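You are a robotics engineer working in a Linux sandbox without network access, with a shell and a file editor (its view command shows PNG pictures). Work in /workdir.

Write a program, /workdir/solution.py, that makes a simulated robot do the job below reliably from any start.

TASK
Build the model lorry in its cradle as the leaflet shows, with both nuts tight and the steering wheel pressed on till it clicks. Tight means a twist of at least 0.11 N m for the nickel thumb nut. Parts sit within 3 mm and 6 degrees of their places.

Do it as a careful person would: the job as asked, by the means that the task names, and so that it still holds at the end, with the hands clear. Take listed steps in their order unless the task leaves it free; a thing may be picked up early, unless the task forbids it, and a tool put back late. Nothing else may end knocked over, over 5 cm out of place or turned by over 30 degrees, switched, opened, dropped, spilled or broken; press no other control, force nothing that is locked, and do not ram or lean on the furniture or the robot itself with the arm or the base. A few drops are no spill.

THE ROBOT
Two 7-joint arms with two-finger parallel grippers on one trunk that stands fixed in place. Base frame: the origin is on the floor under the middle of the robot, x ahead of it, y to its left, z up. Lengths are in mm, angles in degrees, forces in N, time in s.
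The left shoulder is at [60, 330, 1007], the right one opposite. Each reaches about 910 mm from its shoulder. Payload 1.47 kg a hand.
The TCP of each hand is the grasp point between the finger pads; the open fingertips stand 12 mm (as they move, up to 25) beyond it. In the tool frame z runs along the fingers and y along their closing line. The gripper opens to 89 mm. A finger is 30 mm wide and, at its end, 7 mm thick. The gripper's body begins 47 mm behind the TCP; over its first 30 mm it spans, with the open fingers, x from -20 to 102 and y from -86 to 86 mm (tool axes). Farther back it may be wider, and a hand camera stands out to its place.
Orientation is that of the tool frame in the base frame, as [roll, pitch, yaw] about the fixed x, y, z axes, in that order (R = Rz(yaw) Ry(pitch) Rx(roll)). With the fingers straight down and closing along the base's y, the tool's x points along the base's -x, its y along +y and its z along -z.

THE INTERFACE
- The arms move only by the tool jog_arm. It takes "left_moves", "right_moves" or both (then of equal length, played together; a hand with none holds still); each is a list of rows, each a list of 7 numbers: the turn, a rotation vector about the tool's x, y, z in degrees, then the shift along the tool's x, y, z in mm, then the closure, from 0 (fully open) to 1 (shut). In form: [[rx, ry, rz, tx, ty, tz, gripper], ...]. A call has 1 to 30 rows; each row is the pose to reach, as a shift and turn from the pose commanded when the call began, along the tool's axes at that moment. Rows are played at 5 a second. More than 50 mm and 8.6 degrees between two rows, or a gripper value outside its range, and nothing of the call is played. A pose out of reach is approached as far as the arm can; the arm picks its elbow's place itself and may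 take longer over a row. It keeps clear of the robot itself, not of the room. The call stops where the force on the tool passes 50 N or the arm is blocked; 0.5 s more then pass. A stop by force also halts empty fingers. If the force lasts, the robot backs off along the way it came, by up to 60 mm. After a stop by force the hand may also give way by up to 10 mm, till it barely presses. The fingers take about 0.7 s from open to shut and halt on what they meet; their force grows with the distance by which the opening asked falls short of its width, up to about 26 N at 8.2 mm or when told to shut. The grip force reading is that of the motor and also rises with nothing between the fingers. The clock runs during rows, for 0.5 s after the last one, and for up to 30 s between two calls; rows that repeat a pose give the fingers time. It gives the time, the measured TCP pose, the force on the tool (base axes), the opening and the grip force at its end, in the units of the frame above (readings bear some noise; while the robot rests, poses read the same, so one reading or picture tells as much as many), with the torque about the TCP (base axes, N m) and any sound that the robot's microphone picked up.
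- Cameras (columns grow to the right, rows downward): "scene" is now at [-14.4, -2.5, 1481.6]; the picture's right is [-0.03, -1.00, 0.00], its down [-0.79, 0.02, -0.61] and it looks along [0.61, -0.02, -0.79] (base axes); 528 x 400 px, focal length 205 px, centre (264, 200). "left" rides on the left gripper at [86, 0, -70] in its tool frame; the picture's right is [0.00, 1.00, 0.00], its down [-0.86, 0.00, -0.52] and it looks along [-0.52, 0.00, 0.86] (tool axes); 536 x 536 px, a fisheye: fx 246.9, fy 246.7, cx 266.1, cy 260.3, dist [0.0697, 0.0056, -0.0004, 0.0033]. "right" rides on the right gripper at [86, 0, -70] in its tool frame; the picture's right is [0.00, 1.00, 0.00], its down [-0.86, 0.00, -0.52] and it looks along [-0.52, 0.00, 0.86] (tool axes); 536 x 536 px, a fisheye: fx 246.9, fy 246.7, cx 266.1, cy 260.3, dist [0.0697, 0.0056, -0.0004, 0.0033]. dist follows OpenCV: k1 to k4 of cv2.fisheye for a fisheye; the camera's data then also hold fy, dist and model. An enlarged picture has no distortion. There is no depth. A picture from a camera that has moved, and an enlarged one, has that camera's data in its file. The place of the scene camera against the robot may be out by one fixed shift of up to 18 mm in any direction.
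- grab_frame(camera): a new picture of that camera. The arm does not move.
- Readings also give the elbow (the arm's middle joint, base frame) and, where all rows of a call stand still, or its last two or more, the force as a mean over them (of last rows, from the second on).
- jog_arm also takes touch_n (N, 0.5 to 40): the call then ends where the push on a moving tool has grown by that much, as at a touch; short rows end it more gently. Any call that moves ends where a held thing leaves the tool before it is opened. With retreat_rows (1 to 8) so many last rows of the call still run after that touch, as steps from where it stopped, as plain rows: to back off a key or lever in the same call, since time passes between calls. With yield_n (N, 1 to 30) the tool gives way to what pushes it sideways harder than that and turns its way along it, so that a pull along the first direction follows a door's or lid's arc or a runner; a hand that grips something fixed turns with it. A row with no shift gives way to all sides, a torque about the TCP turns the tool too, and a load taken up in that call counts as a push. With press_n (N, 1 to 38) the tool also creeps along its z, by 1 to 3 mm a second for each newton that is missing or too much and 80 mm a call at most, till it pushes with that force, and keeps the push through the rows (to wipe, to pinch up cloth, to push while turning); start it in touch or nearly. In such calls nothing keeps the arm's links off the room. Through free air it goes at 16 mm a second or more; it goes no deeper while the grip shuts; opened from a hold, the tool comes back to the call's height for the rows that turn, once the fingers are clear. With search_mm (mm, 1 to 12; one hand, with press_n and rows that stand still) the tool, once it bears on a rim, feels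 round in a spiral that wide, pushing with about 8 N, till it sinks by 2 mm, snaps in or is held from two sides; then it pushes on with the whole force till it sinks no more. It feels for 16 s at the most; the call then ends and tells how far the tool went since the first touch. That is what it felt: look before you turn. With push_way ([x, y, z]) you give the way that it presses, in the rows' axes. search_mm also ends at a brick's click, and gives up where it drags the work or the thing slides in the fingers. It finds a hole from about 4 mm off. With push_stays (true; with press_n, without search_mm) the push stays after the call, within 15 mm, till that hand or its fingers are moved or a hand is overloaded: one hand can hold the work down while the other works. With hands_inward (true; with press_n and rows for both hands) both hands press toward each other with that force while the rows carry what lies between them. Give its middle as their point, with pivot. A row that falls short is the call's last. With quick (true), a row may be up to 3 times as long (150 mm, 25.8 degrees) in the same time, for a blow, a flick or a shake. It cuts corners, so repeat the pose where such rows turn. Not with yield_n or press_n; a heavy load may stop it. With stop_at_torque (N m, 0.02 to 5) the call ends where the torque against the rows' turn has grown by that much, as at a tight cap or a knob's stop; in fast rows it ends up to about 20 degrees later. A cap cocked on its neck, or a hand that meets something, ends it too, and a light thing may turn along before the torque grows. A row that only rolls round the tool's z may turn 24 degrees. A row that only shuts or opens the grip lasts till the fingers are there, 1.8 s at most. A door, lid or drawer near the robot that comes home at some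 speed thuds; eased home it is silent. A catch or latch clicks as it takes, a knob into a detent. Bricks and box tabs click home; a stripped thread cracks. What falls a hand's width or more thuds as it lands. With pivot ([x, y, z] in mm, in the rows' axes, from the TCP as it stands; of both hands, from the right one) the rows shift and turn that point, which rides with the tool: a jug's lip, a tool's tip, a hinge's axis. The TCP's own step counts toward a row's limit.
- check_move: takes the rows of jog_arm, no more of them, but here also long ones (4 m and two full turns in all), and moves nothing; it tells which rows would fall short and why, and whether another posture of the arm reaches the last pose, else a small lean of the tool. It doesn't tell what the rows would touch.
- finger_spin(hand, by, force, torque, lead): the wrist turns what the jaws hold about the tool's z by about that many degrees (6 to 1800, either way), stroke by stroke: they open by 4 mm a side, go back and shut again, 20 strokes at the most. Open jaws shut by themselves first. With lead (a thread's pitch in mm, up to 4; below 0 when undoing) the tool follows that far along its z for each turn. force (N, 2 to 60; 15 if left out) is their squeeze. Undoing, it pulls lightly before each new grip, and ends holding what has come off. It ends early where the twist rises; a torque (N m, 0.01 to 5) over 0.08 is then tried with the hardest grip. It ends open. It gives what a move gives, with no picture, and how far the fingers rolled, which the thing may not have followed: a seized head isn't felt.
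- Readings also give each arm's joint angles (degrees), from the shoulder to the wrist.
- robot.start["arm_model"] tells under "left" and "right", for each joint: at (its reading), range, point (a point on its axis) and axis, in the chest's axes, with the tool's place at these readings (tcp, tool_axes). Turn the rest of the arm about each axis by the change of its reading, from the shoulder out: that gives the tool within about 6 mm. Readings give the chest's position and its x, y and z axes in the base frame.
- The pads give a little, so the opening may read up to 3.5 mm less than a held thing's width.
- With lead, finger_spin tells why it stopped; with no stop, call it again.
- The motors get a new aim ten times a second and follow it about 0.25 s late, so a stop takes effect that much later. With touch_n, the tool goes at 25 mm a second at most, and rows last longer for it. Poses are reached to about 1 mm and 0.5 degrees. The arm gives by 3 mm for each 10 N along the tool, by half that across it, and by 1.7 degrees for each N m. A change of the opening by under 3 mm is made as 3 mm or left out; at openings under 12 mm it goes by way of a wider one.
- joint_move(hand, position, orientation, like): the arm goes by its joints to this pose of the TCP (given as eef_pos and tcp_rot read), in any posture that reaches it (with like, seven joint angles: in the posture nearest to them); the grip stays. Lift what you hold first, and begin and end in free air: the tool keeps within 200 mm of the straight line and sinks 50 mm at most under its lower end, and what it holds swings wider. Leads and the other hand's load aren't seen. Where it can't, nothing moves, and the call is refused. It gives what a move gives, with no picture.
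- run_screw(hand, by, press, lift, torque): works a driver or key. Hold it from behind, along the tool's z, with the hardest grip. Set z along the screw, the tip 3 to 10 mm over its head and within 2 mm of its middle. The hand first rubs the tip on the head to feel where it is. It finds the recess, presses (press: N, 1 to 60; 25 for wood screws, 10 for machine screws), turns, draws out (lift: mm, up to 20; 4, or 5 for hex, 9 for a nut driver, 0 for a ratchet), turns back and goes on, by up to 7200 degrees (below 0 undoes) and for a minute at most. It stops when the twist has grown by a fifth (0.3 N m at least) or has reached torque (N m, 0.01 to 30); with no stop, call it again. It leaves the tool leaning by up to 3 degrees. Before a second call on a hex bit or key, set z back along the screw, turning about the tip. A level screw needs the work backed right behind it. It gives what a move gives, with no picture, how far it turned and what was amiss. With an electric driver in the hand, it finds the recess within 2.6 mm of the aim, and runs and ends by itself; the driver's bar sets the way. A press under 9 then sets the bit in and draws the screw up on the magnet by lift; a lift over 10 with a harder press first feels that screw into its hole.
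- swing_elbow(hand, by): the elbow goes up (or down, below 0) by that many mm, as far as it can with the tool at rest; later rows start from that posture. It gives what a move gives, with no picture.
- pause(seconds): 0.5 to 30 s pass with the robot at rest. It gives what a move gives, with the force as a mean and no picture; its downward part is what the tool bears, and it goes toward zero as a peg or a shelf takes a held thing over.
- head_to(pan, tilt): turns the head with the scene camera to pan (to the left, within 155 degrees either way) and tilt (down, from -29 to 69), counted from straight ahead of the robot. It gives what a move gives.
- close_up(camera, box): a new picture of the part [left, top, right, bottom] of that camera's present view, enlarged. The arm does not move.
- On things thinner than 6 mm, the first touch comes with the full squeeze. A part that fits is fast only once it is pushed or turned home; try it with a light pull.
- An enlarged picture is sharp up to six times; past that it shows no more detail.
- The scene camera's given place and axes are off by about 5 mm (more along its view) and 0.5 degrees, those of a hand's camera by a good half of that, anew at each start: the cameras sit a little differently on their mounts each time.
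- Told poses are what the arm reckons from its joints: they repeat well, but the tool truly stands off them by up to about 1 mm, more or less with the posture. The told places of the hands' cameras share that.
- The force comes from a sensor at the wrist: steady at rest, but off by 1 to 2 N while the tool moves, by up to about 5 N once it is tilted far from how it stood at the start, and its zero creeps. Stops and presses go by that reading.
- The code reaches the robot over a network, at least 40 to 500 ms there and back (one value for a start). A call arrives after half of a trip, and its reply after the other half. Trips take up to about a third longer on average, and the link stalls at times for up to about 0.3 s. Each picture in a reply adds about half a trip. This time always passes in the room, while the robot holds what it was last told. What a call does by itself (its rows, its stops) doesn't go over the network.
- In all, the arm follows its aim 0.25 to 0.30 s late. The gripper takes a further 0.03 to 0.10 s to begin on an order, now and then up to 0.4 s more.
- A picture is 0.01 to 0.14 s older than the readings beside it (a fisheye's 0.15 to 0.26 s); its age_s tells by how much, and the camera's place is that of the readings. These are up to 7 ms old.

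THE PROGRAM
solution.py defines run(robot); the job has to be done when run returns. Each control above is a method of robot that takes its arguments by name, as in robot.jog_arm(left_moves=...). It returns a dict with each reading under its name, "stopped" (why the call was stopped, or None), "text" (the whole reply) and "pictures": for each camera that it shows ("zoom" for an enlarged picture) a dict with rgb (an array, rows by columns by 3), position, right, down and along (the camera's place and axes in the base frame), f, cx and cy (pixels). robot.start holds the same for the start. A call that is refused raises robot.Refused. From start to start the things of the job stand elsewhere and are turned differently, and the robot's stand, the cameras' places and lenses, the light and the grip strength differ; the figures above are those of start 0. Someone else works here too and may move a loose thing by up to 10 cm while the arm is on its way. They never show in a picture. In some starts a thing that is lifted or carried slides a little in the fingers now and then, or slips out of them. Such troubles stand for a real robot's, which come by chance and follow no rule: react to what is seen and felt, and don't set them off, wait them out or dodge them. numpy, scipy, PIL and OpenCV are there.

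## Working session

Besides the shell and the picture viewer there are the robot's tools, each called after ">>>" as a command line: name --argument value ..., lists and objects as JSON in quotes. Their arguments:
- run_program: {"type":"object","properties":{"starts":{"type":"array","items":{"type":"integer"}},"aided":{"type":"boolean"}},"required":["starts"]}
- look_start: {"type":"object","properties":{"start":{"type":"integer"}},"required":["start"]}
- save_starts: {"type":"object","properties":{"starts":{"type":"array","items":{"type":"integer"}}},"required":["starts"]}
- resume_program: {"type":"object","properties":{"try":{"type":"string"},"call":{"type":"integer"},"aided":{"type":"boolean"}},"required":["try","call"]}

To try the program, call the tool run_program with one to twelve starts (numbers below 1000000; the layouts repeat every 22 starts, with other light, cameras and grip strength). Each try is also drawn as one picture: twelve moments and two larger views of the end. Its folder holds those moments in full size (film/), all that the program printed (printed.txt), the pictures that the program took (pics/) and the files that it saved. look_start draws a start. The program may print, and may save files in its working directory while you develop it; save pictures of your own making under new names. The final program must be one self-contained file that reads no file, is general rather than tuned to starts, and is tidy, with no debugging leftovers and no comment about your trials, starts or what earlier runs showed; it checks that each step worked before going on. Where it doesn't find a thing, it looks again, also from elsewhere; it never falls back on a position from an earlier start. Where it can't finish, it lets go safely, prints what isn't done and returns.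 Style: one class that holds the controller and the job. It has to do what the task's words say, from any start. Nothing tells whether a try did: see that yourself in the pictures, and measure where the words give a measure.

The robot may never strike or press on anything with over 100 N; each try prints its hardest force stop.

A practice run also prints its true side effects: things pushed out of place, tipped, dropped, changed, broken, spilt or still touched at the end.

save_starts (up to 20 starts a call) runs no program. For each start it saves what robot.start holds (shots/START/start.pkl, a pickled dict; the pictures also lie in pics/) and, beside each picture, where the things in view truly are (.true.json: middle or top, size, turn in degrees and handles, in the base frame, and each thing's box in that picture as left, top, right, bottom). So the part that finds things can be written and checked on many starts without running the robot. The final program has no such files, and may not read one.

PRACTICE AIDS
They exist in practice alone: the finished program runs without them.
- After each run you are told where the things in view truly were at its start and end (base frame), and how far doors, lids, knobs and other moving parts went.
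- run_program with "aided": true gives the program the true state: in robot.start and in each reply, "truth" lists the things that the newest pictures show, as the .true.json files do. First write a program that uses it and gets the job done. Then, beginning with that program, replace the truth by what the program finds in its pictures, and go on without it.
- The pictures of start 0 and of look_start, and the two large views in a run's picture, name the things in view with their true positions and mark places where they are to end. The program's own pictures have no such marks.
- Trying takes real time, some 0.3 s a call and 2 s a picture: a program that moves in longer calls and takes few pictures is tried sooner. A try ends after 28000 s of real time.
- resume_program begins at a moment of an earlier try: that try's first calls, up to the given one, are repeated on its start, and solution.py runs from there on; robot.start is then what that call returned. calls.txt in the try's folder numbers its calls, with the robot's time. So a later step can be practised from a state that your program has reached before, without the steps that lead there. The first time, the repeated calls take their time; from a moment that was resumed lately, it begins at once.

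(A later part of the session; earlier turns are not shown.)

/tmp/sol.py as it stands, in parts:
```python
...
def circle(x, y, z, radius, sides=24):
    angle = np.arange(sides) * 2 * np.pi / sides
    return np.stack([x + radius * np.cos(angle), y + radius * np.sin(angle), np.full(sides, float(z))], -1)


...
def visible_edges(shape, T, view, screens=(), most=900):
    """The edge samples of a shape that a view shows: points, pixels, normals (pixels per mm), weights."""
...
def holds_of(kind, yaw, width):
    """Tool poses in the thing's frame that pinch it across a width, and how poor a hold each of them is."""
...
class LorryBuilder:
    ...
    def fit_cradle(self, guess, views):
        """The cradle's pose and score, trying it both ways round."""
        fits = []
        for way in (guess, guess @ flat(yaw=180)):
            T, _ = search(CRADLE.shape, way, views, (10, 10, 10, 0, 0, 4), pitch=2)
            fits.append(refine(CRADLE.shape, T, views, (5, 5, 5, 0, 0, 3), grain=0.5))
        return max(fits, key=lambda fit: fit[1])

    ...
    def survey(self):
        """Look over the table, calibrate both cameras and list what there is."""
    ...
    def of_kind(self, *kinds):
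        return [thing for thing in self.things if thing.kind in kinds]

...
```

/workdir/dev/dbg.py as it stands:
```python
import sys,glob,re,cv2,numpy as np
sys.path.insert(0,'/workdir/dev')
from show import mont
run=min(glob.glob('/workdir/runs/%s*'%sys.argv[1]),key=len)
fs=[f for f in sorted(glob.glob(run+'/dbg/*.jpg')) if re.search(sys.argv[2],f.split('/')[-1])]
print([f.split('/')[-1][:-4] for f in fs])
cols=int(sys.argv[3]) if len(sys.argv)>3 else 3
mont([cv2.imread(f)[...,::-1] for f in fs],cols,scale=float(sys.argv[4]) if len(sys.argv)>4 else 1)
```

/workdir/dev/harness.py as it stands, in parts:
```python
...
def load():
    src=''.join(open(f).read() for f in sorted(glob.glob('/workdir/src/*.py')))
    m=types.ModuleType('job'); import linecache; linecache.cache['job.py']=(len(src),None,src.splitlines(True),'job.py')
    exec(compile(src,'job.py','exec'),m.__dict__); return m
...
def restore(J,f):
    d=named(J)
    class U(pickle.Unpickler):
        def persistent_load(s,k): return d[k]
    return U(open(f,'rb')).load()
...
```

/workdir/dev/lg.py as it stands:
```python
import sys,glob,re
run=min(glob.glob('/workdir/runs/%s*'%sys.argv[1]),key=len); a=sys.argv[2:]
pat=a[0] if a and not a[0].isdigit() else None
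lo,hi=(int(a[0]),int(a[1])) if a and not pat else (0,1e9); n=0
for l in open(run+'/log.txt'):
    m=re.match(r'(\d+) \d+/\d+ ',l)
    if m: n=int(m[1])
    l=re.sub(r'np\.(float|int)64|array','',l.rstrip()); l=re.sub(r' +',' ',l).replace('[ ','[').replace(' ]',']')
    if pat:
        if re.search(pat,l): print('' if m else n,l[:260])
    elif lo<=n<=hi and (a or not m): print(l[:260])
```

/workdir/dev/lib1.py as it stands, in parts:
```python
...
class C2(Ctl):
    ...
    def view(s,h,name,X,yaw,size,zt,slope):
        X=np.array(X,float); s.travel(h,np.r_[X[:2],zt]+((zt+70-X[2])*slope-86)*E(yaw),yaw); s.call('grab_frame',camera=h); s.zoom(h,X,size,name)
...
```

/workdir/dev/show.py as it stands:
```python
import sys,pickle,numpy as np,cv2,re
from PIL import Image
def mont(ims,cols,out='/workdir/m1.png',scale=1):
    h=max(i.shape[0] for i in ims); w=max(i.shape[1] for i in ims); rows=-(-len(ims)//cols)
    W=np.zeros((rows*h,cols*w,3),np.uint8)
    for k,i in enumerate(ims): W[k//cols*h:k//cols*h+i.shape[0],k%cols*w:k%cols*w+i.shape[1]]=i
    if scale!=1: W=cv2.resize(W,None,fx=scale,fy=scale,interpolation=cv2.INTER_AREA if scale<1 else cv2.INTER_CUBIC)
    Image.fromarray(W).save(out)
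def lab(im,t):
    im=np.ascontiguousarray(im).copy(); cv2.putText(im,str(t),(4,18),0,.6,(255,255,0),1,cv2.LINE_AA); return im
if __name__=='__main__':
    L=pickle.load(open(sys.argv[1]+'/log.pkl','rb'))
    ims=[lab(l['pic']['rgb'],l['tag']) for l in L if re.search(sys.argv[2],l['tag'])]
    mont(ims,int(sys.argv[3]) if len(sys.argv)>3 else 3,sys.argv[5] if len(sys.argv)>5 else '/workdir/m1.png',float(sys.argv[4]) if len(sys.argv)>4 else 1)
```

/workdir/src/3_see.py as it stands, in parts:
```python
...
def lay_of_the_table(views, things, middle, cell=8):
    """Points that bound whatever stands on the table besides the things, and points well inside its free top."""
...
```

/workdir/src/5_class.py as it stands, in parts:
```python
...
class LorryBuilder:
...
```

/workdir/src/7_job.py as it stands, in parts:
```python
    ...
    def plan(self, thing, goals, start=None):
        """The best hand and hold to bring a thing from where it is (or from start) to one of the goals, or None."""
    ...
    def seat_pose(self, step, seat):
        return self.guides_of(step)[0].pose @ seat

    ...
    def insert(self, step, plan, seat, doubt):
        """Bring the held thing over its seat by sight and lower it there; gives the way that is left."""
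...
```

>>> run_program --starts '[4,2,7,8,20,1,16]'

```text
start 4: the program ran to its end; ended at 83 s after 45 calls; force stops 0; side effects: none; picture: runs/041_start4/film.png
truly, at the start (base frame, mm): wheel set middle [339.0, -76.0, 759.0], turned 7.0 degrees; wheel set middle [261.0, -131.0, 759.0], turned -99.0 degrees; wheel set middle [265.0, -198.0, 759.0], turned -84.0 degrees; lorry chassis middle [279.0, -350.0, 767.0], turned -72.0 degrees; brass radiator middle [422.0, -24.0, 757.0], turned -73.0 degrees; teal bonnet middle [430.0, -181.0, 755.0], turned 175.0 degrees; red seat middle [553.0, -304.0, 753.0], turned -4.0 degrees; cream cab middle [446.0, -79.0, 769.0], turned 109.0 degrees; teal cab roof middle [523.0, -187.0, 747.0], turned 53.0 degrees; load bed middle [326.0, -585.0, 753.0], turned -105.0 degrees; side board middle [422.0, -578.0, 758.0], turned -90.0 degrees; side board middle [458.0, -578.0, 758.0], turned -90.0 degrees; end board middle [494.0, -577.0, 758.0], turned -90.0 degrees; end board middle [530.0, -577.0, 758.0], turned -90.0 degrees; steering wheel middle [280.0, -56.0, 744.0], turned -153.0 degrees; nickel thumb nut middle [435.0, -708.0, 745.0], turned -137.0 degrees
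truly, at the end (base frame, mm): wheel set middle [339.0, -76.0, 759.0], turned 7.0 degrees; wheel set middle [261.0, -131.0, 759.0], turned -99.0 degrees; wheel set middle [265.0, -198.0, 759.0], turned -84.0 degrees; lorry chassis middle [279.0, -350.0, 767.0], turned -72.0 degrees; brass radiator middle [422.0, -24.0, 757.0], turned -73.0 degrees; teal bonnet middle [430.0, -181.0, 755.0], turned 175.0 degrees; red seat middle [553.0, -304.0, 753.0], turned -4.0 degrees; cream cab middle [446.0, -79.0, 769.0], turned 109.0 degrees; teal cab roof middle [523.0, -187.0, 747.0], turned 53.0 degrees; load bed middle [326.0, -585.0, 753.0], turned -105.0 degrees; side board middle [422.0, -578.0, 758.0], turned -90.0 degrees; side board middle [458.0, -578.0, 758.0], turned -90.0 degrees; end board middle [494.0, -577.0, 758.0], turned -90.0 degrees; end board middle [530.0, -577.0, 758.0], turned -90.0 degrees; steering wheel middle [280.0, -56.0, 744.0], turned -153.0 degrees; nickel thumb nut middle [435.0, -708.0, 745.0], turned -137.0 degrees
Giving up: the right arm was stopped on its way.
Not done: 3 x wheel set, 1 x chassis, 1 x load bed, 2 x nut, 2 x end board, 2 x side board, 1 x seat, 1 x bonnet, 1 x radiator, 1 x steering wheel, 1 x cab, 1 x roof.

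start 2: the program ran to its end; ended at 720 s after 372 calls; force stops 0; side effects: none; picture: runs/041_start2/film.png
truly, at the start (base frame, mm): wheel set middle [294.0, -47.0, 759.0], turned 19.0 degrees; wheel set middle [381.0, 11.0, 759.0], turned 98.0 degrees; wheel set middle [542.0, -229.0, 759.0], turned -173.0 degrees; lorry chassis middle [292.0, -315.0, 767.0], turned -123.0 degrees; brass radiator middle [347.0, -138.0, 757.0], turned 110.0 degrees; teal bonnet middle [405.0, -148.0, 755.0], turned 70.0 degrees; red seat middle [720.0, -87.0, 753.0], turned -109.0 degrees; cream cab middle [523.0, -91.0, 769.0], turned -20.0 degrees; teal cab roof middle [453.0, -59.0, 747.0], turned 8.0 degrees; load bed middle [328.0, -656.0, 753.0], turned 19.0 degrees; side board middle [447.0, -569.0, 758.0], turned -93.0 degrees; side board middle [483.0, -571.0, 758.0], turned -93.0 degrees; end board middle [519.0, -572.0, 758.0], turned -93.0 degrees; end board middle [555.0, -574.0, 758.0], turned -93.0 degrees; steering wheel middle [362.0, -72.0, 744.0], turned 131.0 degrees; nickel thumb nut middle [299.0, -441.0, 745.0], turned 120.0 degrees
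truly, at the end (base frame, mm): wheel set middle [432.0, -332.0, 769.0], turned -91.0 degrees; wheel set middle [431.0, -236.0, 769.0], turned 90.0 degrees; wheel set middle [394.0, -284.0, 765.0], turned 24.0 degrees; lorry chassis middle [292.0, -315.0, 767.0], turned -123.0 degrees; brass radiator middle [347.0, -138.0, 757.0], turned 110.0 degrees; teal bonnet middle [405.0, -148.0, 755.0], turned 70.0 degrees; red seat middle [720.0, -87.0, 753.0], turned -109.0 degrees; cream cab middle [523.0, -91.0, 769.0], turned -20.0 degrees; teal cab roof middle [453.0, -59.0, 747.0], turned 8.0 degrees; load bed middle [328.0, -656.0, 753.0], turned 19.0 degrees; side board middle [447.0, -569.0, 758.0], turned -93.0 degrees; side board middle [483.0, -571.0, 758.0], turned -93.0 degrees; end board middle [519.0, -572.0, 758.0], turned -93.0 degrees; end board middle [555.0, -574.0, 758.0], turned -93.0 degrees; steering wheel middle [362.0, -72.0, 744.0], turned 131.0 degrees; nickel thumb nut middle [299.0, -441.0, 745.0], turned 120.0 degrees
Setback: the wheel set slipped out of the fingers.
Setback: the wheel set slipped out of the fingers.
Setback: a wheel set was not found.
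Setback: a wheel set was not found.
Setback: a wheel set was not found.
Setback: a wheel set was not found.
Setback: a wheel set was not found.
Setback: a wheel set was not found.
Setback: a wheel set was not found.
Setback: a wheel set was not found.
Setback: a wheel set was not found.
Setback: a wheel set was not found.
Giving up: the wheel set could not be fitted.
Not done: 1 x wheel set, 1 x chassis, 1 x load bed, 2 x nut, 2 x end board, 2 x side board, 1 x seat, 1 x bonnet, 1 x radiator, 1 x steering wheel, 1 x cab, 1 x roof.

start 7: the program ran to its end; ended at 1081 s after 366 calls; force stops 0; side effects: none; picture: runs/041_start7/film.png
truly, at the start (base frame, mm): wheel set middle [353.0, 255.0, 759.0], turned 128.0 degrees; wheel set middle [306.0, 188.0, 759.0], turned -129.0 degrees; wheel set middle [491.0, 334.0, 759.0], turned -63.0 degrees; lorry chassis middle [518.0, 41.0, 767.0], turned -46.0 degrees; brass radiator middle [495.0, 127.0, 757.0], turned -135.0 degrees; teal bonnet middle [455.0, 189.0, 755.0], turned -41.0 degrees; red seat middle [395.0, 165.0, 753.0], turned -96.0 degrees; cream cab middle [623.0, 307.0, 769.0], turned -172.0 degrees; teal cab roof middle [769.0, 189.0, 747.0], turned -52.0 degrees; load bed middle [698.0, -134.0, 753.0], turned -8.0 degrees; side board middle [789.0, -1.0, 758.0], turned -44.0 degrees; side board middle [814.0, 25.0, 758.0], turned -44.0 degrees; end board middle [839.0, 51.0, 758.0], turned -44.0 degrees; end board middle [863.0, 77.0, 758.0], turned -44.0 degrees; steering wheel middle [528.0, 222.0, 744.0], turned -168.0 degrees; nickel thumb nut middle [529.0, -57.0, 745.0], turned 92.0 degrees
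truly, at the end (base frame, mm): wheel set middle [647.0, 106.0, 769.0], turned 135.0 degrees; wheel set middle [677.0, 76.0, 769.0], turned -45.0 degrees; wheel set middle [580.0, 173.0, 769.0], turned -45.0 degrees; lorry chassis middle [629.0, 125.0, 789.0], turned -44.0 degrees; brass radiator middle [495.0, 127.0, 757.0], turned -135.0 degrees; teal bonnet middle [455.0, 189.0, 755.0], turned -41.0 degrees; red seat middle [395.0, 165.0, 753.0], turned -96.0 degrees; cream cab middle [623.0, 307.0, 769.0], turned -172.0 degrees; teal cab roof middle [769.0, 189.0, 747.0], turned -52.0 degrees; load bed middle [663.0, 92.0, 798.0], turned -44.0 degrees; side board middle [789.0, -1.0, 758.0], turned -44.0 degrees; side board middle [814.0, 25.0, 758.0], turned -44.0 degrees; end board middle [700.0, 56.0, 809.0], turned 46.0 degrees; end board middle [864.0, 77.0, 758.0], turned -44.0 degrees; steering wheel middle [528.0, 222.0, 744.0], turned -168.0 degrees; nickel thumb nut middle [644.0, 109.0, 800.0], turned 169.0 degrees
Setback: the end board is not where it was.
Setback: the fingers met something beside the end board.
Setback: the fingers met something beside the end board.
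Setback: no hold suits the end board.
Setback: no hold suits the end board.
Setback: no hold suits the end board.
Setback: no hold suits the end board.
Setback: no hold suits the end board.
Setback: no hold suits the end board.
Setback: no hold suits the end board.
Giving up: the end board could not be fitted.
Not done: 1 x end board, 2 x side board, 1 x seat, 1 x bonnet, 1 x radiator, 1 x steering wheel, 1 x cab, 1 x roof.

start 8: the program ran to its end; ended at 1171 s after 603 calls; force stops 0; side effects: none; picture: runs/041_start8/film.png
truly, at the start (base frame, mm): wheel set middle [326.0, 271.0, 759.0], turned -119.0 degrees; wheel set middle [771.0, 276.0, 759.0], turned 124.0 degrees; wheel set middle [601.0, 199.0, 759.0], turned 95.0 degrees; lorry chassis middle [330.0, -21.0, 767.0], turned -102.0 degrees; brass radiator middle [373.0, 144.0, 757.0], turned 4.0 degrees; teal bonnet middle [469.0, 209.0, 755.0], turned 16.0 degrees; red seat middle [602.0, 109.0, 753.0], turned -87.0 degrees; cream cab middle [620.0, -10.0, 769.0], turned 71.0 degrees; teal cab roof middle [479.0, 290.0, 747.0], turned 162.0 degrees; load bed middle [354.0, -246.0, 753.0], turned -164.0 degrees; side board middle [482.0, -187.0, 758.0], turned -91.0 degrees; side board middle [518.0, -188.0, 758.0], turned -91.0 degrees; end board middle [554.0, -189.0, 758.0], turned -91.0 degrees; end board middle [590.0, -190.0, 758.0], turned -91.0 degrees; steering wheel middle [312.0, 177.0, 744.0], turned 77.0 degrees; nickel thumb nut middle [482.0, -95.0, 745.0], turned 57.0 degrees
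truly, at the end (base frame, mm): wheel set middle [481.0, 113.0, 769.0], turned 90.0 degrees; wheel set middle [482.0, 20.0, 769.0], turned 90.0 degrees; wheel set middle [482.0, -24.0, 769.0], turned 92.0 degrees; lorry chassis middle [482.0, 45.0, 789.0], turned -89.0 degrees; brass radiator middle [373.0, 144.0, 757.0], turned 4.0 degrees; teal bonnet middle [469.0, 209.0, 755.0], turned 16.0 degrees; red seat middle [602.0, 109.0, 753.0], turned -87.0 degrees; cream cab middle [620.0, -10.0, 769.0], turned 71.0 degrees; teal cab roof middle [479.0, 290.0, 747.0], turned 162.0 degrees; load bed middle [482.0, -3.0, 798.0], turned -88.0 degrees; side board middle [491.0, -188.0, 758.0], turned -91.0 degrees; side board middle [527.0, -189.0, 758.0], turned -91.0 degrees; end board middle [563.0, -190.0, 758.0], turned -91.0 degrees; end board middle [518.0, -88.0, 754.0], turned 25.0 degrees; steering wheel middle [312.0, 177.0, 744.0], turned 77.0 degrees; nickel thumb nut middle [482.0, 23.0, 800.0], turned 104.0 degrees
Setback: the wheel set slipped out of the fingers.
Setback: the wheel set is not where it was.
Setback: the end board does not go onto its seat.
Setback: the end board does not go onto its seat.
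Giving up: the end board slipped out of the fingers.
Not done: 2 x end board, 2 x side board, 1 x seat, 1 x bonnet, 1 x radiator, 1 x steering wheel, 1 x cab, 1 x roof.

start 20: the program ran to its end; ended at 969 s after 334 calls; force stops 0; side effects: none; picture: runs/041_start20/film.png
truly, at the start (base frame, mm): wheel set middle [399.0, 263.0, 759.0], turned -141.0 degrees; wheel set middle [467.0, 116.0, 759.0], turned -81.0 degrees; wheel set middle [644.0, -81.0, 759.0], turned 28.0 degrees; lorry chassis middle [392.0, -51.0, 767.0], turned -108.0 degrees; brass radiator middle [589.0, 143.0, 757.0], turned -85.0 degrees; teal bonnet middle [659.0, 128.0, 755.0], turned -167.0 degrees; red seat middle [595.0, 273.0, 753.0], turned 82.0 degrees; cream cab middle [504.0, 228.0, 769.0], turned -135.0 degrees; teal cab roof middle [833.0, 180.0, 747.0], turned -101.0 degrees; load bed middle [392.0, -232.0, 753.0], turned -90.0 degrees; side board middle [527.0, -230.0, 758.0], turned -99.0 degrees; side board middle [563.0, -236.0, 758.0], turned -99.0 degrees; end board middle [598.0, -241.0, 758.0], turned -99.0 degrees; end board middle [634.0, -247.0, 758.0], turned -99.0 degrees; steering wheel middle [566.0, 180.0, 744.0], turned -142.0 degrees; nickel thumb nut middle [629.0, 63.0, 745.0], turned -87.0 degrees
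truly, at the end (base frame, mm): wheel set middle [533.0, 62.0, 769.0], turned -90.0 degrees; wheel set middle [532.0, -32.0, 769.0], turned -90.0 degrees; wheel set middle [532.0, -75.0, 769.0], turned 90.0 degrees; lorry chassis middle [532.0, -6.0, 789.0], turned -90.0 degrees; brass radiator middle [589.0, 143.0, 757.0], turned -85.0 degrees; teal bonnet middle [659.0, 128.0, 755.0], turned -167.0 degrees; red seat middle [595.0, 273.0, 753.0], turned 82.0 degrees; cream cab middle [504.0, 228.0, 769.0], turned -135.0 degrees; teal cab roof middle [833.0, 180.0, 747.0], turned -101.0 degrees; load bed middle [532.0, -54.0, 798.0], turned -89.0 degrees; side board middle [527.0, -230.0, 758.0], turned -99.0 degrees; side board middle [563.0, -236.0, 758.0], turned -99.0 degrees; end board middle [598.0, -241.0, 758.0], turned -99.0 degrees; end board middle [634.0, -247.0, 758.0], turned -99.0 degrees; steering wheel middle [566.0, 180.0, 744.0], turned -142.0 degrees; nickel thumb nut middle [627.0, 59.0, 750.0], turned -135.0 degrees
Setback: the nut slipped out of the fingers.
Setback: the fingers missed the nut.
Setback: the nut is not where it was.
Setback: a nut was not found.
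Setback: no hold suits the nut.
Setback: no hold suits the nut.
Setback: no hold suits the nut.
Setback: no hold suits the nut.
Setback: no hold suits the nut.
Giving up: the nut could not be fitted.
Not done: 1 x nut, 2 x end board, 2 x side board, 1 x seat, 1 x bonnet, 1 x radiator, 1 x steering wheel, 1 x cab, 1 x roof.

start 1: the program did not end by itself; ended at 143 s after 70 calls; force stops 0; side effects: none; picture: runs/041_start1/film.png
truly, at the start (base frame, mm): wheel set middle [319.0, 221.0, 759.0], turned -47.0 degrees; wheel set middle [335.0, 139.0, 759.0], turned -34.0 degrees; wheel set middle [405.0, 61.0, 759.0], turned -55.0 degrees; lorry chassis middle [562.0, -24.0, 767.0], turned -50.0 degrees; brass radiator middle [417.0, 144.0, 757.0], turned -136.0 degrees; teal bonnet middle [560.0, 374.0, 755.0], turned -154.0 degrees; red seat middle [408.0, 219.0, 753.0], turned 164.0 degrees; cream cab middle [454.0, 309.0, 769.0], turned 21.0 degrees; teal cab roof middle [611.0, 248.0, 747.0], turned -80.0 degrees; load bed middle [668.0, -194.0, 753.0], turned 12.0 degrees; side board middle [747.0, -129.0, 758.0], turned -41.0 degrees; side board middle [771.0, -102.0, 758.0], turned -41.0 degrees; end board middle [794.0, -75.0, 758.0], turned -41.0 degrees; end board middle [818.0, -48.0, 758.0], turned -41.0 degrees; steering wheel middle [443.0, 190.0, 744.0], turned -53.0 degrees; nickel thumb nut middle [526.0, 232.0, 745.0], turned -142.0 degrees
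truly, at the end (base frame, mm): wheel set middle [319.0, 221.0, 759.0], turned -47.0 degrees; wheel set middle [335.0, 139.0, 759.0], turned -34.0 degrees; wheel set middle [405.0, 61.0, 759.0], turned -55.0 degrees; lorry chassis middle [562.0, -24.0, 767.0], turned -50.0 degrees; brass radiator middle [417.0, 144.0, 757.0], turned -136.0 degrees; teal bonnet middle [560.0, 374.0, 755.0], turned -154.0 degrees; red seat middle [408.0, 219.0, 753.0], turned 164.0 degrees; cream cab middle [454.0, 309.0, 769.0], turned 21.0 degrees; teal cab roof middle [611.0, 248.0, 747.0], turned -80.0 degrees; load bed middle [668.0, -194.0, 753.0], turned 12.0 degrees; side board middle [747.0, -129.0, 758.0], turned -41.0 degrees; side board middle [771.0, -102.0, 758.0], turned -41.0 degrees; end board middle [794.0, -75.0, 758.0], turned -41.0 degrees; end board middle [818.0, -48.0, 758.0], turned -41.0 degrees; steering wheel middle [443.0, 190.0, 744.0], turned -53.0 degrees; nickel thumb nut middle [526.0, 232.0, 745.0], turned -142.0 degrees

start 16: the program ran to its end; ended at 1732 s after 822 calls; force stops 0; side effects: none; picture: runs/041_start16/film.png
truly, at the start (base frame, mm): wheel set middle [342.0, 120.0, 759.0], turned -104.0 degrees; wheel set middle [341.0, 265.0, 759.0], turned 133.0 degrees; wheel set middle [567.0, 290.0, 759.0], turned 1.0 degrees; lorry chassis middle [563.0, -43.0, 767.0], turned -47.0 degrees; brass radiator middle [415.0, 18.0, 757.0], turned -122.0 degrees; teal bonnet middle [666.0, 184.0, 755.0], turned 168.0 degrees; red seat middle [442.0, 131.0, 753.0], turned 121.0 degrees; cream cab middle [541.0, 434.0, 769.0], turned -118.0 degrees; teal cab roof middle [413.0, 230.0, 747.0], turned -88.0 degrees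; load bed middle [709.0, -196.0, 753.0], turned -38.0 degrees; side board middle [795.0, -101.0, 758.0], turned -17.0 degrees; side board middle [806.0, -66.0, 758.0], turned -17.0 degrees; end board middle [817.0, -32.0, 758.0], turned -17.0 degrees; end board middle [828.0, 2.0, 758.0], turned -17.0 degrees; steering wheel middle [503.0, 230.0, 744.0], turned 77.0 degrees; nickel thumb nut middle [590.0, -196.0, 745.0], turned -156.0 degrees
truly, at the end (base frame, mm): wheel set middle [543.0, 138.0, 769.0], turned 135.0 degrees; wheel set middle [610.0, 72.0, 769.0], turned 135.0 degrees; wheel set middle [640.0, 41.0, 769.0], turned -45.0 degrees; lorry chassis middle [591.0, 90.0, 789.0], turned -45.0 degrees; brass radiator middle [524.0, 157.0, 802.0], turned -45.0 degrees; teal bonnet middle [541.0, 140.0, 800.0], turned 135.0 degrees; red seat middle [578.0, 104.0, 798.0], turned -45.0 degrees; cream cab middle [570.0, 112.0, 808.0], turned 136.0 degrees; teal cab roof middle [570.0, 112.0, 838.0], turned 136.0 degrees; load bed middle [626.0, 57.0, 798.0], turned -44.0 degrees; side board middle [607.0, 38.0, 809.0], turned -44.0 degrees; side board middle [644.0, 75.0, 809.0], turned -44.0 degrees; end board middle [663.0, 21.0, 809.0], turned 46.0 degrees; end board middle [588.0, 93.0, 809.0], turned 46.0 degrees; steering wheel middle [564.0, 117.0, 812.0], turned 59.0 degrees; nickel thumb nut middle [607.0, 75.0, 800.0], turned -19.0 degrees
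Setback: the side board does not go onto its seat.
The lorry is built.
```

```bash
cd /workdir; python3 dev/sum.py 041 700; python3 dev/lg.py 041_start4 41 45 | cut -c1-400; tail -3 runs/041_start1/log.txt | cut -c1-250; tail -3 runs/041_start1/printed.txt
```

```text
041_start1 70 calls |  | holder ways [[np.float64(1.45), np.float64(1.42), np.float64
041_start16 822 calls | 392 slid side board 1.0; 425 side board sides 6 left 11.8; 460 side board sides 6 left 11.0; 495 side board sides 6 left 12.5; 496 SETBACK the side board does not go onto its seat; 655 side board sides 17 left 5.7; 658 slid side board 1.1; 681 side board sides 4 left -0.5 | FINISHED []
041_start2 372 calls | 94 SLIP wheel set; 94 SETBACK the wheel set slipped out of the fingers; 108 SLIP wheel set; 108 SETBACK the wheel set slipped out of the fingers; 169 SETBACK a wheel set was not found; 191 SETBACK a wheel set was not found; 213 SETBACK a wheel set was not found; 235 SETBACK a wheel set was not found; 257 SETBACK a wheel set was not found; 279 SETBACK a wheel set was not found; 301 SETBACK a wheel set was not found; 323 SETBACK a wheel set was not found; 345 SETBACK a wheel set was not found; 367 SETBACK a wheel set was not found | FINISHED ['1 x wheel set', '1 x chassis', '1 x load bed', '2
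041_start20 334 calls | 247 SLIP nut; 247 SETBACK the nut slipped out of the fingers; 260 low refit  nut 0.33; 267 SETBACK the fingers missed the nut; 270 low refit  nut 0.32; 270 SETBACK the nut is not where it was; 298 SETBACK a nut was not found; 325 noplan nut; 325 SETBACK no hold suits the nut; 327 noplan nut; 327 SETBACK no hold suits the nut; 328 noplan nut; 328 SETBACK no hold suits the nut; 329 noplan nut; 329 SETBACK no hold suits the nut; 330 noplan nut; 330 SETBACK no hold suits the nut | FINISHED ['1 x nut', '2 x end board', '2 x side board', '1 x
041_start4 45 calls | 42 REACH row 7 (row 7: the arm would meet the robot's body; short by 30.0 mm and 1.0 degrees)"} | FINISHED ['3 x wheel set', '1 x chassis', '1 x load bed', '2
41 78/72 jog_a r 2 [375.2, -396.2, 865.1] [-179.8, -0.2, 36.1] w 88.7 F [-0.1, -0.1, -0.2] [-40, -22, 29, 155, 15, 46, -60]
42 81/76 jog_a r 26 [178.9, -355.5, 950.0] [-179.9, -0.4, 41.2] w 88.7 F [0.0, -0.1, 0.0] [7, -87, -11, 169, -11, 98, -36] {'right hand out of reach, approached as far as the arm can': "row 7 (row 7: the arm would meet the robot's body; short by 30.0 mm and 1.
43 82/77 jog_a r 4 [258.2, -371.9, 990.0] [-179.7, -0.3, 41.2] w 88.7 F [-0.1, -0.6, 0.0] [12, -62, -16, 156, -14, 85, -36]
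44 83/78 jog_a r 2 [258.3, -372.2, 989.2] [-179.8, -0.3, 41.2] w 88.7 F [-0.1, -0.4, -0.2] [12, -62, -16, 156, -14, 85, -36]
45 85/83 jog_a r 18 [210.4, -590.1, 1105.8] [179.7, 0.0, -59.5] w 88.7 F [-0.3, 0.2, -0.3] [-25, -38, -23, 124, -14, 92, 16]
FINISHED ['3 x wheel set', '1 x chassis', '1 x load bed', '2 x nut', '2 x end board', '2 x side board', '1 x seat', '1 x bonnet', '1 x radiator', '1 x steering wheel', '1 x cab', '1 x roof']
found wheel set [407.15  60.7  740.89] 125.1 0.75
found board holder [782.74 -88.74 740.89] 139.0 0.71
holder ways [[np.float64(1.45), np.float64(1.42), np.float64(1.29), np.float64(0.99)], [np.float64(2.16), np.float64(1.44), np.float64(2.44), np.float64(2.29)]]Traceback (most recent call last):
  File "/workdir/dev/sum.py", line 22, in <module>
    sc=max(map(float,re.findall(r'\d\.\d+',re.match(r'[a-z ]+(\[[^\]]*\]|\S+)',l)[1])))
ValueError: max() iterable argument is empty
```

```bash
cd /workdir && sed -i 's/sc=max(map(float,re.findall(r.\\d\\.\\d+.,re.match(r.\[a-z \]+(\\\[\[^\\\]\]\*\\\]|\\S+).,l)\[1\])))/sc=max(map(float,re.findall(r"\\d\\.\\d*",re.match(r"[a-z ]+(\\[[^\\]]*\\]|\\S+)",l)[1])),default=0)/' dev/sum.py; python3 dev/sum.py 041_start7 900;  python3 dev/sum.py 041_start8 900; ls runs/041_start1; cat runs/041_start1/printed.txt; grep -c found runs/041_start1/log.txt; free -m; python3 dev/lg.py 041_start1 66 70 | cut -c1-150 | head -8;  python3 dev/lg.py 041_start4 34 42 | cut -c1-150
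```

```text
041_start7 366 calls | 143 low lorry  chassis 0.42; 263 low lorry  nut 0.43; 334 low refit  end board 0.00; 334 SETBACK the end board is not where it was; 341 low refit  end board 0.43; 345 SETBACK the fingers met something beside the end board; 352 SETBACK the fingers met something beside the end board; 355 noplan end board; 355 SETBACK no hold suits the end board; 357 noplan end board; 357 SETBACK no hold suits the end board; 358 noplan end board; 358 SETBACK no hold suits the end board; 359 noplan end board; 359 SETBACK no hold suits the end board; 360 noplan end board; 360 SETBACK no hold suits the end board; 361 noplan end board; 361 SETBACK no hold suits the end board; 362 noplan end board; 362 SETBACK no hold suits the end board | FINISHED ['1 x end board', '2 x side board', '1 x seat', '1 
041_start8 603 calls | 100 SLIP wheel set; 100 SETBACK the wheel set slipped out of the fingers; 106 low refit  wheel set 0.03; 106 SETBACK the wheel set is not where it was; 190 slid load bed 0.92; 381 end board sides 6 left 16.7; 384 slid end board 0.95; 416 end board sides 6 left 11.8; 451 end board sides 6 left 11.6; 452 SETBACK the end board does not go onto its seat; 526 end board sides 12 left 16.2; 529 slid end board 0.97; 561 end board sides 6 left 10.8; 597 end board sides 6 left 10.2; 598 SETBACK the end board does not go onto its seat; 600 SLIP end board | FINISHED ['2 x end board', '2 x side board', '1 x seat', '1 
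calls.txt
dbg
film
film.png
log.txt
pics
printed.txt
solution.py
state_070.pkl
survey.pkl
14
               total        used        free      shared  buff/cache   available
Mem:            3984         363        3026          13         825        3621
Swap:              0           0           0
66 134/132 jog_a r 2 [592.8, 89.8, 911.0] [-179.8, 0.1, 163.3] w 88.8 F [-0.3, -0.1, 0.1] [-127, -51, 150, 56, 23, 78, -135]
67 136/135 jog_a r 9 [592.7, 89.4, 853.4] [-179.7, 0.1, 128.5] w 0.0 F [0.0, 0.0, 0.5] [-122, -55, 144, 62, 30, 72, -103]
68 138/138 jog_a r 3 {'touch_n': 3} [592.7, 90.5, 792.2] [-180.0, -0.3, 128.0] w 0.0 F [-0.2, -0.1, 0.3] [-123, -58, 147, 65, 31, 65, -104]
69 140/142 jog_a r 24 {'touch_n': 2} [592.5, 90.4, 773.5] [-179.9, -0.3, 128.0] w 0.0 F [-0.3, -0.3, 1.2] [-123, -60, 147, 65, 32, 64, -104] stopped i
70 141/143 jog_a r 3 [593.0, 90.5, 852.8] [179.4, -0.1, 128.1] w 88.8 F [-0.1, 0.5, 0.3] [-122, -54, 144, 63, 30, 71, -104]
cal right [-1.53 -1.94 -1.19 0.44 0.29 -0.42 592.23 89.29 135.24] 739.1807345560828 rms [0.1 0.11 0.28]
found nut [748.35 115.32 740.89] -0.0 1.06
found bonnet [561.93 373.7 740.89] 25.9 1.05
35 69/61 jog_a r 2 [469.2, -308.3, 864.2] [179.9, -0.1, -129.0] w 88.7 F [-0.1, -0.2, 0.2] [-82, -21, 83, 137, 28, 50, 111]
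36 71/65 jog_a r 16 [446.0, -367.2, 915.5] [179.7, -0.5, -43.2] w 88.7 F [-0.2, 0.2, -0.1] [-57, -19, 50, 138, 17, 55, 24]
 cal 0.52
38 73/67 jog_a r 2 [446.0, -367.2, 915.5] [179.7, -0.5, -43.3] w 88.7 F [-0.1, 0.2, -0.1] [-57, -19, 50, 138, 17, 55, 24]
39 76/71 jog_a r 15 [375.2, -396.3, 865.2] [-179.8, -0.2, 36.1] w 88.7 F [-0.1, -0.2, -0.2] [-40, -22, 29, 155, 15, 46, -60]
 cal 0.47
41 78/72 jog_a r 2 [375.2, -396.2, 865.1] [-179.8, -0.2, 36.1] w 88.7 F [-0.1, -0.1, -0.2] [-40, -22, 29, 155, 15, 46, -60]
42 81/76 jog_a r 26 [178.9, -355.5, 950.0] [-179.9, -0.4, 41.2] w 88.7 F [0.0, -0.1, 0.0] [7, -87, -11, 169, -11, 98, -36] {'right hand out of reach, 
```

```bash
cd /workdir && cat > dev/off.py <<'E'
import sys,pickle,glob,types,time,cv2; sys.path.insert(0,'/workdir/dev')
import harness,numpy as np
from show import mont,lab
J=harness.load(); J.LOG=lambda *a:print(*a); J.SHOW=J.KEEP=J.CHECK=lambda *a,**k:None
def rundir(run): return min(glob.glob('/workdir/runs/%s*'%run),key=len)
def state(run,call):
    st,extra=harness.restore(J,rundir(run)+'/state_%03d.pkl'%call)
    b=J.LorryBuilder.__new__(J.LorryBuilder); vars(b).update(st); return b,types.SimpleNamespace(**extra)
def dbg(run,pat): return [pickle.load(open(f,'rb')) for f in sorted(glob.glob(rundir(run)+'/dbg/'+pat+'*.pkl'))]
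def draw(view,items,screens=(),col=(255,0,255)):
    im=view.rgb.copy()
    for sh,T in items:
        for u in J.visible_edges(sh,T,view,screens,600).pixels: cv2.circle(im,tuple(np.round(u*8).astype(int)),6,col,-1,cv2.LINE_AA,3)
    return im
E
cat > /tmp/a.py <<'E'
import sys; sys.path.insert(0,'/workdir/dev')
from off import *
import faulthandler; faulthandler.dump_traceback_later(40,exit=True)
b,_=state('041_start1',70)
st=J.LEAFLET[0]; goals=[b.seat_pose(st,s) for s in st.seats]
print(len(b.others))
for t in b.of_kind(J.WHEEL_SET):
    t0=time.time(); p=b.plan(t,goals); print(time.time()-t0)
E
python3 /tmp/a.py 2>&1 | tail -20
```

```text
10745
plan wheel set ('right', 'c2.3 w4', 'tip', array([ 0.  ,  0.  , 12.22]), array([-90.,  -0.,   0.]), 'goal 0 room 20.0')
5.5697784423828125
plan wheel set ('right', 'c2.2 w4', 'tip', array([ 0.  ,  0.  , 12.22]), array([-90.,  -0.,   0.]), 'goal 0 room 20.0')
4.538799047470093
plan wheel set ('right', 'c2.3 w4', 'tip', array([ 0.  ,  0.  , 12.22]), array([-90.,  -0.,   0.]), 'goal 0 room 20.0')
4.414407253265381
```

```bash
cd /workdir && dmesg 2>/dev/null | tail -3; cat /sys/fs/cgroup/memory.events /sys/fs/cgroup/memory.peak /sys/fs/cgroup/memory.max 2>/dev/null; cat > /tmp/a.py <<'E'
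import sys; sys.path.insert(0,'/workdir/dev')
from off import *
import resource,tracemalloc
print('rss',resource.getrusage(0).ru_maxrss/1e3)
b,_=state('041_start1',70); J.LOG=lambda *a:None
tracemalloc.start()
st=J.LEAFLET[0]; goals=[b.seat_pose(st,s) for s in st.seats]
for k in J.LOOSE[1:]+J.BOARDS:
    tracemalloc.reset_peak(); t0=time.time(); h=[len(J.holds_of(k,*w)[0]) for w in k.widths]; print(k.name,h,'%.1f s'%(time.time()-t0),tracemalloc.get_traced_memory()[1]/1e6)
tracemalloc.reset_peak()
b.plan(b.of_kind(J.WHEEL_SET)[0],goals); print(tracemalloc.get_traced_memory()[1]/1e6)
views,cr=pickle.load(open(rundir('041_start1')+'/survey.pkl','rb')); P=[v for _,v in views]
tracemalloc.reset_peak(); J.lay_of_the_table(P,b.things,cr[:3,3]); print('lay',tracemalloc.get_traced_memory()[1]/1e6)
tracemalloc.reset_peak(); b.fit_cradle(cr,P[1::2]); print('cradle',tracemalloc.get_traced_memory()[1]/1e6)
print('rss',resource.getrusage(0).ru_maxrss/1e3)
E
python3 /tmp/a.py 2>&1 | tail -20
```

```text
rss 105.204
wheel set [109574] 0.5 s 37.841487
chassis [125543] 3.7 s 190.167243
load bed [93464] 0.9 s 49.054206
nut [16186] 0.1 s 4.726629
seat [34342, 45678] 0.3 s 14.791257
bonnet [80734, 80245] 0.7 s 28.550624
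radiator [42663, 93271] 0.8 s 38.016195
steering wheel [8142] 0.1 s 2.349596
cab [132487, 139450] 2.2 s 62.975824
roof [44760, 51516] 0.4 s 16.603668
end board [92804, 25148] 0.6 s 33.740158
side board [145154] 2.1 s 87.281947
984.593833
lay 43.861125
cradle 94.453808
rss 1111.732
```

```bash
cd /workdir && python3 dev/lg.py 041_start7 328 346 | cut -c1-190; python3 dev/dbg.py 041_start7 '^(30.|31.|33.|34.|35.)_(refit)' 5 0.7
```

```text
328 1066/817 jog_a l 2 [695.7, 51.4, 859.2] [-179.9, -30.0, 45.8] w 2.0 F [0.2, -0.1, -0.2] [63, 60, -53, 72, 17, 56, 70]
hover [0.56 -0.21] [-0.06 -0.06 -0.03]
329 1071/823 jog_a l 21 {'touch_n': 2} [696.4, 50.8, 840.7] [-179.9, -30.0, 45.8] w 2.0 F [0.4, 0.1, 0.5] [63, 61, -52, 73, 17, 54, 70] stopped in row 21 (left hand): the force on the tool c
down 0.6 [0.14 -0.39 0.9]
330 1073/824 jog_a l 2 [696.5, 50.8, 840.7] [-179.9, -30.0, 45.8] w 12.8 F [0.2, 0.1, -0.6] [63, 61, -52, 73, 17, 54, 70]
331 1073/826 jog_a l 2 [696.3, 50.3, 871.3] [-179.9, -30.0, 45.8] w 12.8 F [0.0, -0.6, 0.0] [63, 59, -52, 72, 16, 57, 70]
 lorry 0.67 [-0.2 0.28 -0.41] [0. 0.01 -0.09]
 placed end board [0.65 0.63 0.61 0.6] [0.15 -0.06 -0.15] [0.07 -0.25 -0.2] 0.12 -0.06
plan end board ('left', 'c11.6 w1', 'tip', ([10.22, 0. , 26.71]), ([0., 40., 0.]), 'goal 0 room 8.5')
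333 1077/830 jog_a l 2 [696.3, 50.4, 871.3] [-179.9, -30.0, 45.8] w 12.8 F [0.2, -0.7, -0.1] [63, 59, -53, 72, 16, 57, 70]
334 1079/835 jog_a l 16 [828.3, 47.6, 854.1] [179.9, -39.9, -43.9] w 50.0 F [0.5, -0.3, -0.2] [10, 60, 14, 60, 17, 26, -44]
 refit end board [0.] [0. 0. 0.] 0.0
SETBACK the end board is not where it was
336 1081/837 jog_a l 2 [828.0, 47.6, 895.2] [179.9, -39.9, -43.9] w 50.0 F [0.4, -0.2, -0.6] [10, 56, 13, 60, 16, 30, -42]
337 1081/839 jog_a l 2 [827.9, 47.6, 894.8] [179.9, -39.9, -43.8] w 50.0 F [0.4, -0.1, -0.4] [10, 56, 13, 60, 16, 30, -42]
338 1082/842 jog_a l 9 [753.6, 111.9, 1039.8] [-179.7, -15.3, -17.6] w 50.0 F [0.4, -0.8, -0.5] [20, 47, -7, 42, 5, 76, -2]
found board holder [827.37 38.66 740.27] 136.0 0.57
holder ways [[(0.66), (0.37), (0.21)], [(0.71), (0.69), (0.63)]]
plan end board ('left', 'c11.6 w1', 'tip', ([10.22, 0. , 26.71]), ([0., 40., 0.]), 'goal 0 room 7.0')
340 1086/845 jog_a l 2 [753.5, 111.9, 1039.7] [-179.7, -15.2, -17.6] w 50.0 F [0.5, -0.8, -0.4] [20, 47, -7, 42, 5, 76, -2]
341 1087/848 jog_a l 9 [829.4, 48.6, 812.6] [179.9, -40.2, -43.7] w 50.0 F [0.6, -0.4, -0.5] [10, 65, 14, 59, 18, 22, -46]
 refit end board [0.43] [5.11 5.67 -0.04] 0.43
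plan end board ('left', 'c13.4 w1', 'tip', ([-8.79, -0. , 28.41]), ([180., 40., 0.]), 'goal 0 room 3.0')
343 1089/851 jog_a l 2 [829.4, 48.8, 816.5] [179.9, -40.2, -43.7] w 50.0 F [0.6, -0.5, -0.2] [10, 64, 14, 60, 18, 23, -46]
344 1090/854 jog_a l 6 [865.8, 87.8, 810.5] [179.9, -40.2, -43.7] w 12.8 F [0.4, -0.2, -0.5] [8, 75, 14, 40, 16, 33, -47]
345 1091/856 jog_a l 2 {'touch_n': 3} [866.2, 87.9, 801.5] [179.9, -40.2, -43.7] w 12.8 F [0.7, -0.3, 0.7] [8, 76, 14, 39, 16, 33, -47] stopped in row 2 (left hand): the force on the tool ch
SETBACK the fingers met something beside the end board
346 1092/858 jog_a l 2 [865.9, 87.7, 841.4] [179.9, -40.2, -43.7] w 12.8 F [-0.3, -0.5, -1.0] [8, 71, 14, 42, 16, 35, -45]
plan end board ('left', 'c13.4 w1', 'tip', ([-8.79, -0. , 28.41]), ([180., 40., 0.]), 'goal 0 room 3.0')
['315_refit_end_board', '335_refit_end_board', '342_refit_end_board', '349_refit_end_board', '356_refit_end_board']
```

View /workdir/m1.png

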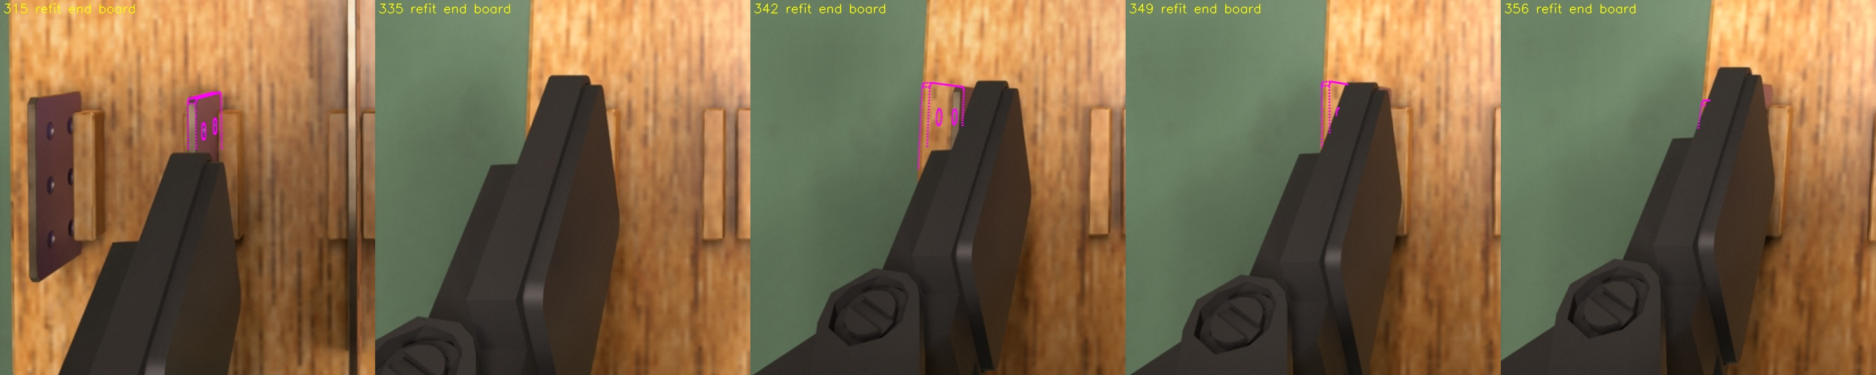

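```bash
cd /workdir && python3 dev/lg.py 041_start8 332 392 | grep -v "^step\|^side\|apparent" | cut -c1-150 | head -42; python3 dev/dbg.py 041_start8 '^(33[4-9]|3[4-8].)_(refit|hand|lorry)' 4 0.9
```

```text
332 1009/756 jog_a l 2 [480.4, 22.1, 822.0] [-179.8, 0.0, 108.3] w 24.8 F [-0.3, -0.1, 0.3] [58, 22, -23, 115, 12, 45, 136]
333 1011/760 jog_a l 17 {'stop_at_torque': 0.15} [480.2, 21.9, 821.9] [180.0, -0.1, 91.2] w 19.6 F [-0.3, 0.1, 0.3] [55, 22, -20, 115, 10, 44, 120] st
334 1012/761 jog_a l 2 [480.3, 22.0, 821.9] [180.0, -0.1, 91.3] w 24.8 F [0.0, -0.2, 0.3] [55, 22, -20, 115, 10, 44, 120]
335 1012/762 jog_a l 2 [481.0, 21.7, 846.6] [180.0, -0.1, 91.3] w 24.8 F [-0.3, 0.1, -0.1] [56, 19, -20, 114, 9, 48, 121]
 lorry 0.63 [-0.12 -0.6 0.28] [-0. -0. 0.07]
 placed nut [0.7 0.7 0.58 0.33] [0.28 -0.38 -0.44] [0.38 -0.47 -0.03] 0.48 -0.34
plan end board ('right', 'c3.0 w1', 'tip', ([0., 0., 21.]), ([0., -0., 0.]), 'goal 0 room 13.3')
plan end board ('right', 'c3.0 w1', 'tip', ([0., 0., 21.]), ([0., -0., 0.]), 'goal 0 room 13.3')
338 1019/768 jog_a l 2 [480.7, 21.9, 847.0] [180.0, -0.1, 91.3] w 24.8 F [-0.1, 0.0, 0.1] [56, 19, -20, 114, 9, 48, 121]
339 1020/773 jog_a l 16 [340.6, 431.9, 1098.5] [179.9, -0.1, 20.0] w 24.8 F [-0.2, 0.0, 0.2] [43, -50, -37, 124, -28, 98, 33]
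340 1021/774 jog_a r 2 [212.2, -591.1, 1101.4] [179.8, 0.4, -59.9] w 28.1 F [0.0, 0.0, 0.0] [12, -53, -40, 122, -32, 102, 38]
341 1022/779 jog_a r 19 [546.4, -187.7, 813.5] [-179.9, -0.3, -91.2] w 50.0 F [0.0, -0.2, 0.1] [35, 20, -19, 119, 9, 42, 101]
 refit end board [0.46] [3.42 6.54 0.07] -0.14
plan end board ('right', 'c2.4 w1', 'tip', ([0., 0., 21.]), ([0., -0., 0.]), 'goal 0 room 13.4')
343 1025/782 jog_a r 2 [546.2, -187.7, 813.4] [-179.9, -0.3, -91.2] w 50.0 F [-0.2, 0.0, 0.1] [35, 20, -19, 119, 9, 42, 101]
344 1026/784 jog_a r 6 [595.4, -182.5, 805.8] [-179.8, 0.2, -91.7] w 18.7 F [0.0, 0.1, 0.1] [32, 29, -18, 108, 12, 45, 99]
345 1026/785 jog_a r 2 {'touch_n': 3} [593.5, -183.6, 797.0] [-179.8, 0.2, -91.7] w 18.7 F [0.0, 0.1, -0.1] [31, 30, -18, 108, 13, 44, 98]
346 1027/787 jog_a r 4 {'touch_n': 3} [594.9, -182.7, 791.0] [-179.8, 0.2, -91.7] w 18.7 F [-0.2, 0.2, 0.2] [31, 30, -17, 108, 13, 43, 98]
347 1028/788 jog_a r 2 [594.7, -182.7, 791.3] [-179.8, 0.3, -91.7] w 2.0 F [-0.8, 0.3, 0.6] [31, 30, -17, 108, 13, 43, 98]
grasp [0.54 -0.04 0.79] [-0.2 0.3 -0.2] 2.0
348 1029/790 jog_a r 3 [594.6, -183.0, 835.7] [-179.8, 0.2, -91.7] w 2.0 F [-0.4, -0.2, 0.2] [32, 26, -19, 107, 11, 49, 100]
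349 1032/794 jog_a r 17 [436.4, -56.8, 871.4] [-179.7, 0.2, 0.5] w 2.0 F [-0.3, 0.0, 0.1] [38, 6, -2, 126, 1, 47, 35]
 hand end board [0.57 0.61] [0. 0.26 0.02] [-0.01 0. -0.02]
 lorry 0.56 [-0. 1.01 -0.65] [-0.02 0.01 0.2]
error [44.52 2.21] [-0.23 -0.2 0.63]
351 1035/797 jog_a r 2 [436.4, -56.6, 874.2] [-179.7, 0.2, 0.5] w 2.0 F [-0.1, 0.0, -0.1] [38, 6, -2, 126, 1, 48, 35]
352 1037/799 jog_a r 6 [481.3, -54.5, 862.1] [179.5, 0.0, 1.0] w 2.0 F [0.1, 0.1, 0.0] [36, 14, -3, 118, 0, 49, 32]
 hand end board [0.56 0.6] [0.03 -0.05 0.03] [-0.01 -0.01 -0.02]
 lorry 0.53 [-0.07 0.05 -0.11] [-0.03 -0.06 -0.03]
error [-0.61 0.03] [0.53 0.01 0.05]
354 1039/801 jog_a r 2 [480.4, -54.7, 860.6] [-180.0, -0.1, 1.0] w 2.0 F [-0.2, 0.2, 0.0] [36, 14, -3, 118, 1, 48, 32]
hover [0.29 0.23] [0.01 0.09 0.14]
355 1041/803 jog_a r 21 {'touch_n': 2} [480.5, -54.5, 858.0] [-180.0, -0.1, 1.0] w 2.0 F [-0.5, 0.1, 0.5] [36, 14, -3, 119, 1, 48, 32] stopped in row 
356 1042/805 jog_a r 3 [480.7, -54.4, 857.9] [-180.0, -0.2, 1.0] w 2.0 F [-0.2, 0.1, 2.2] [36, 14, -3, 119, 1, 47, 32]
357 1044/806 jog_a r 3 [480.8, -54.2, 857.7] [180.0, -0.3, 1.0] w 2.0 F [-1.0, -0.3, 4.1] [36, 14, -3, 119, 1, 47, 32]
358 1045/807 jog_a r 2 [481.5, -54.8, 858.4] [180.0, 0.0, 1.0] w 2.0 F [-0.3, 0.1, 0.1] [36, 14, -3, 118, 1, 48, 32]
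359 1046/809 jog_a r 19 {'touch_n': 2} [481.9, -54.4, 857.9] [180.0, -0.1, 1.0] w 2.0 F [-0.5, 0.1, 0.9] [36, 14, -3, 118, 1, 48, 32] stopped in row 4
360 1047/810 jog_a r 3 [482.1, -54.2, 857.8] [180.0, -0.2, 1.0] w 2.0 F [-0.5, 0.0, 2.6] [36, 14, -3, 118, 1, 47, 32]
361 1049/812 jog_a r 3 [481.9, -54.1, 857.7] [-180.0, -0.4, 1.0] w 2.0 F [0.0, -0.2, 3.9] [36, 14, -3, 118, 1, 47, 32]
362 1050/813 jog_a r 2 [480.2, -53.2, 858.7] [180.0, 0.0, 1.1] w 2.0 F [-0.2, 0.3, -0.1] [36, 14, -2, 118, 1, 48, 32]
363 1051/815 jog_a r 19 {'touch_n': 2} [480.6, -53.1, 858.1] [180.0, -0.1, 1.0] w 2.0 F [-0.1, 0.1, 0.6] [36, 14, -2, 118, 1, 48, 32] stopped in row 4
364 1052/816 jog_a r 3 [480.8, -53.0, 858.0] [-180.0, -0.2, 1.0] w 2.0 F [0.1, 0.2, 2.2] [36, 14, -2, 118, 1, 47, 32]
['337_lorry', '342_refit_end_board', '350_hand_end_board', '350_lorry', '353_hand_end_board', '353_lorry', '385_hand_end_board', '385_lorry', '388_hand_end_board', '388_lorry']
```

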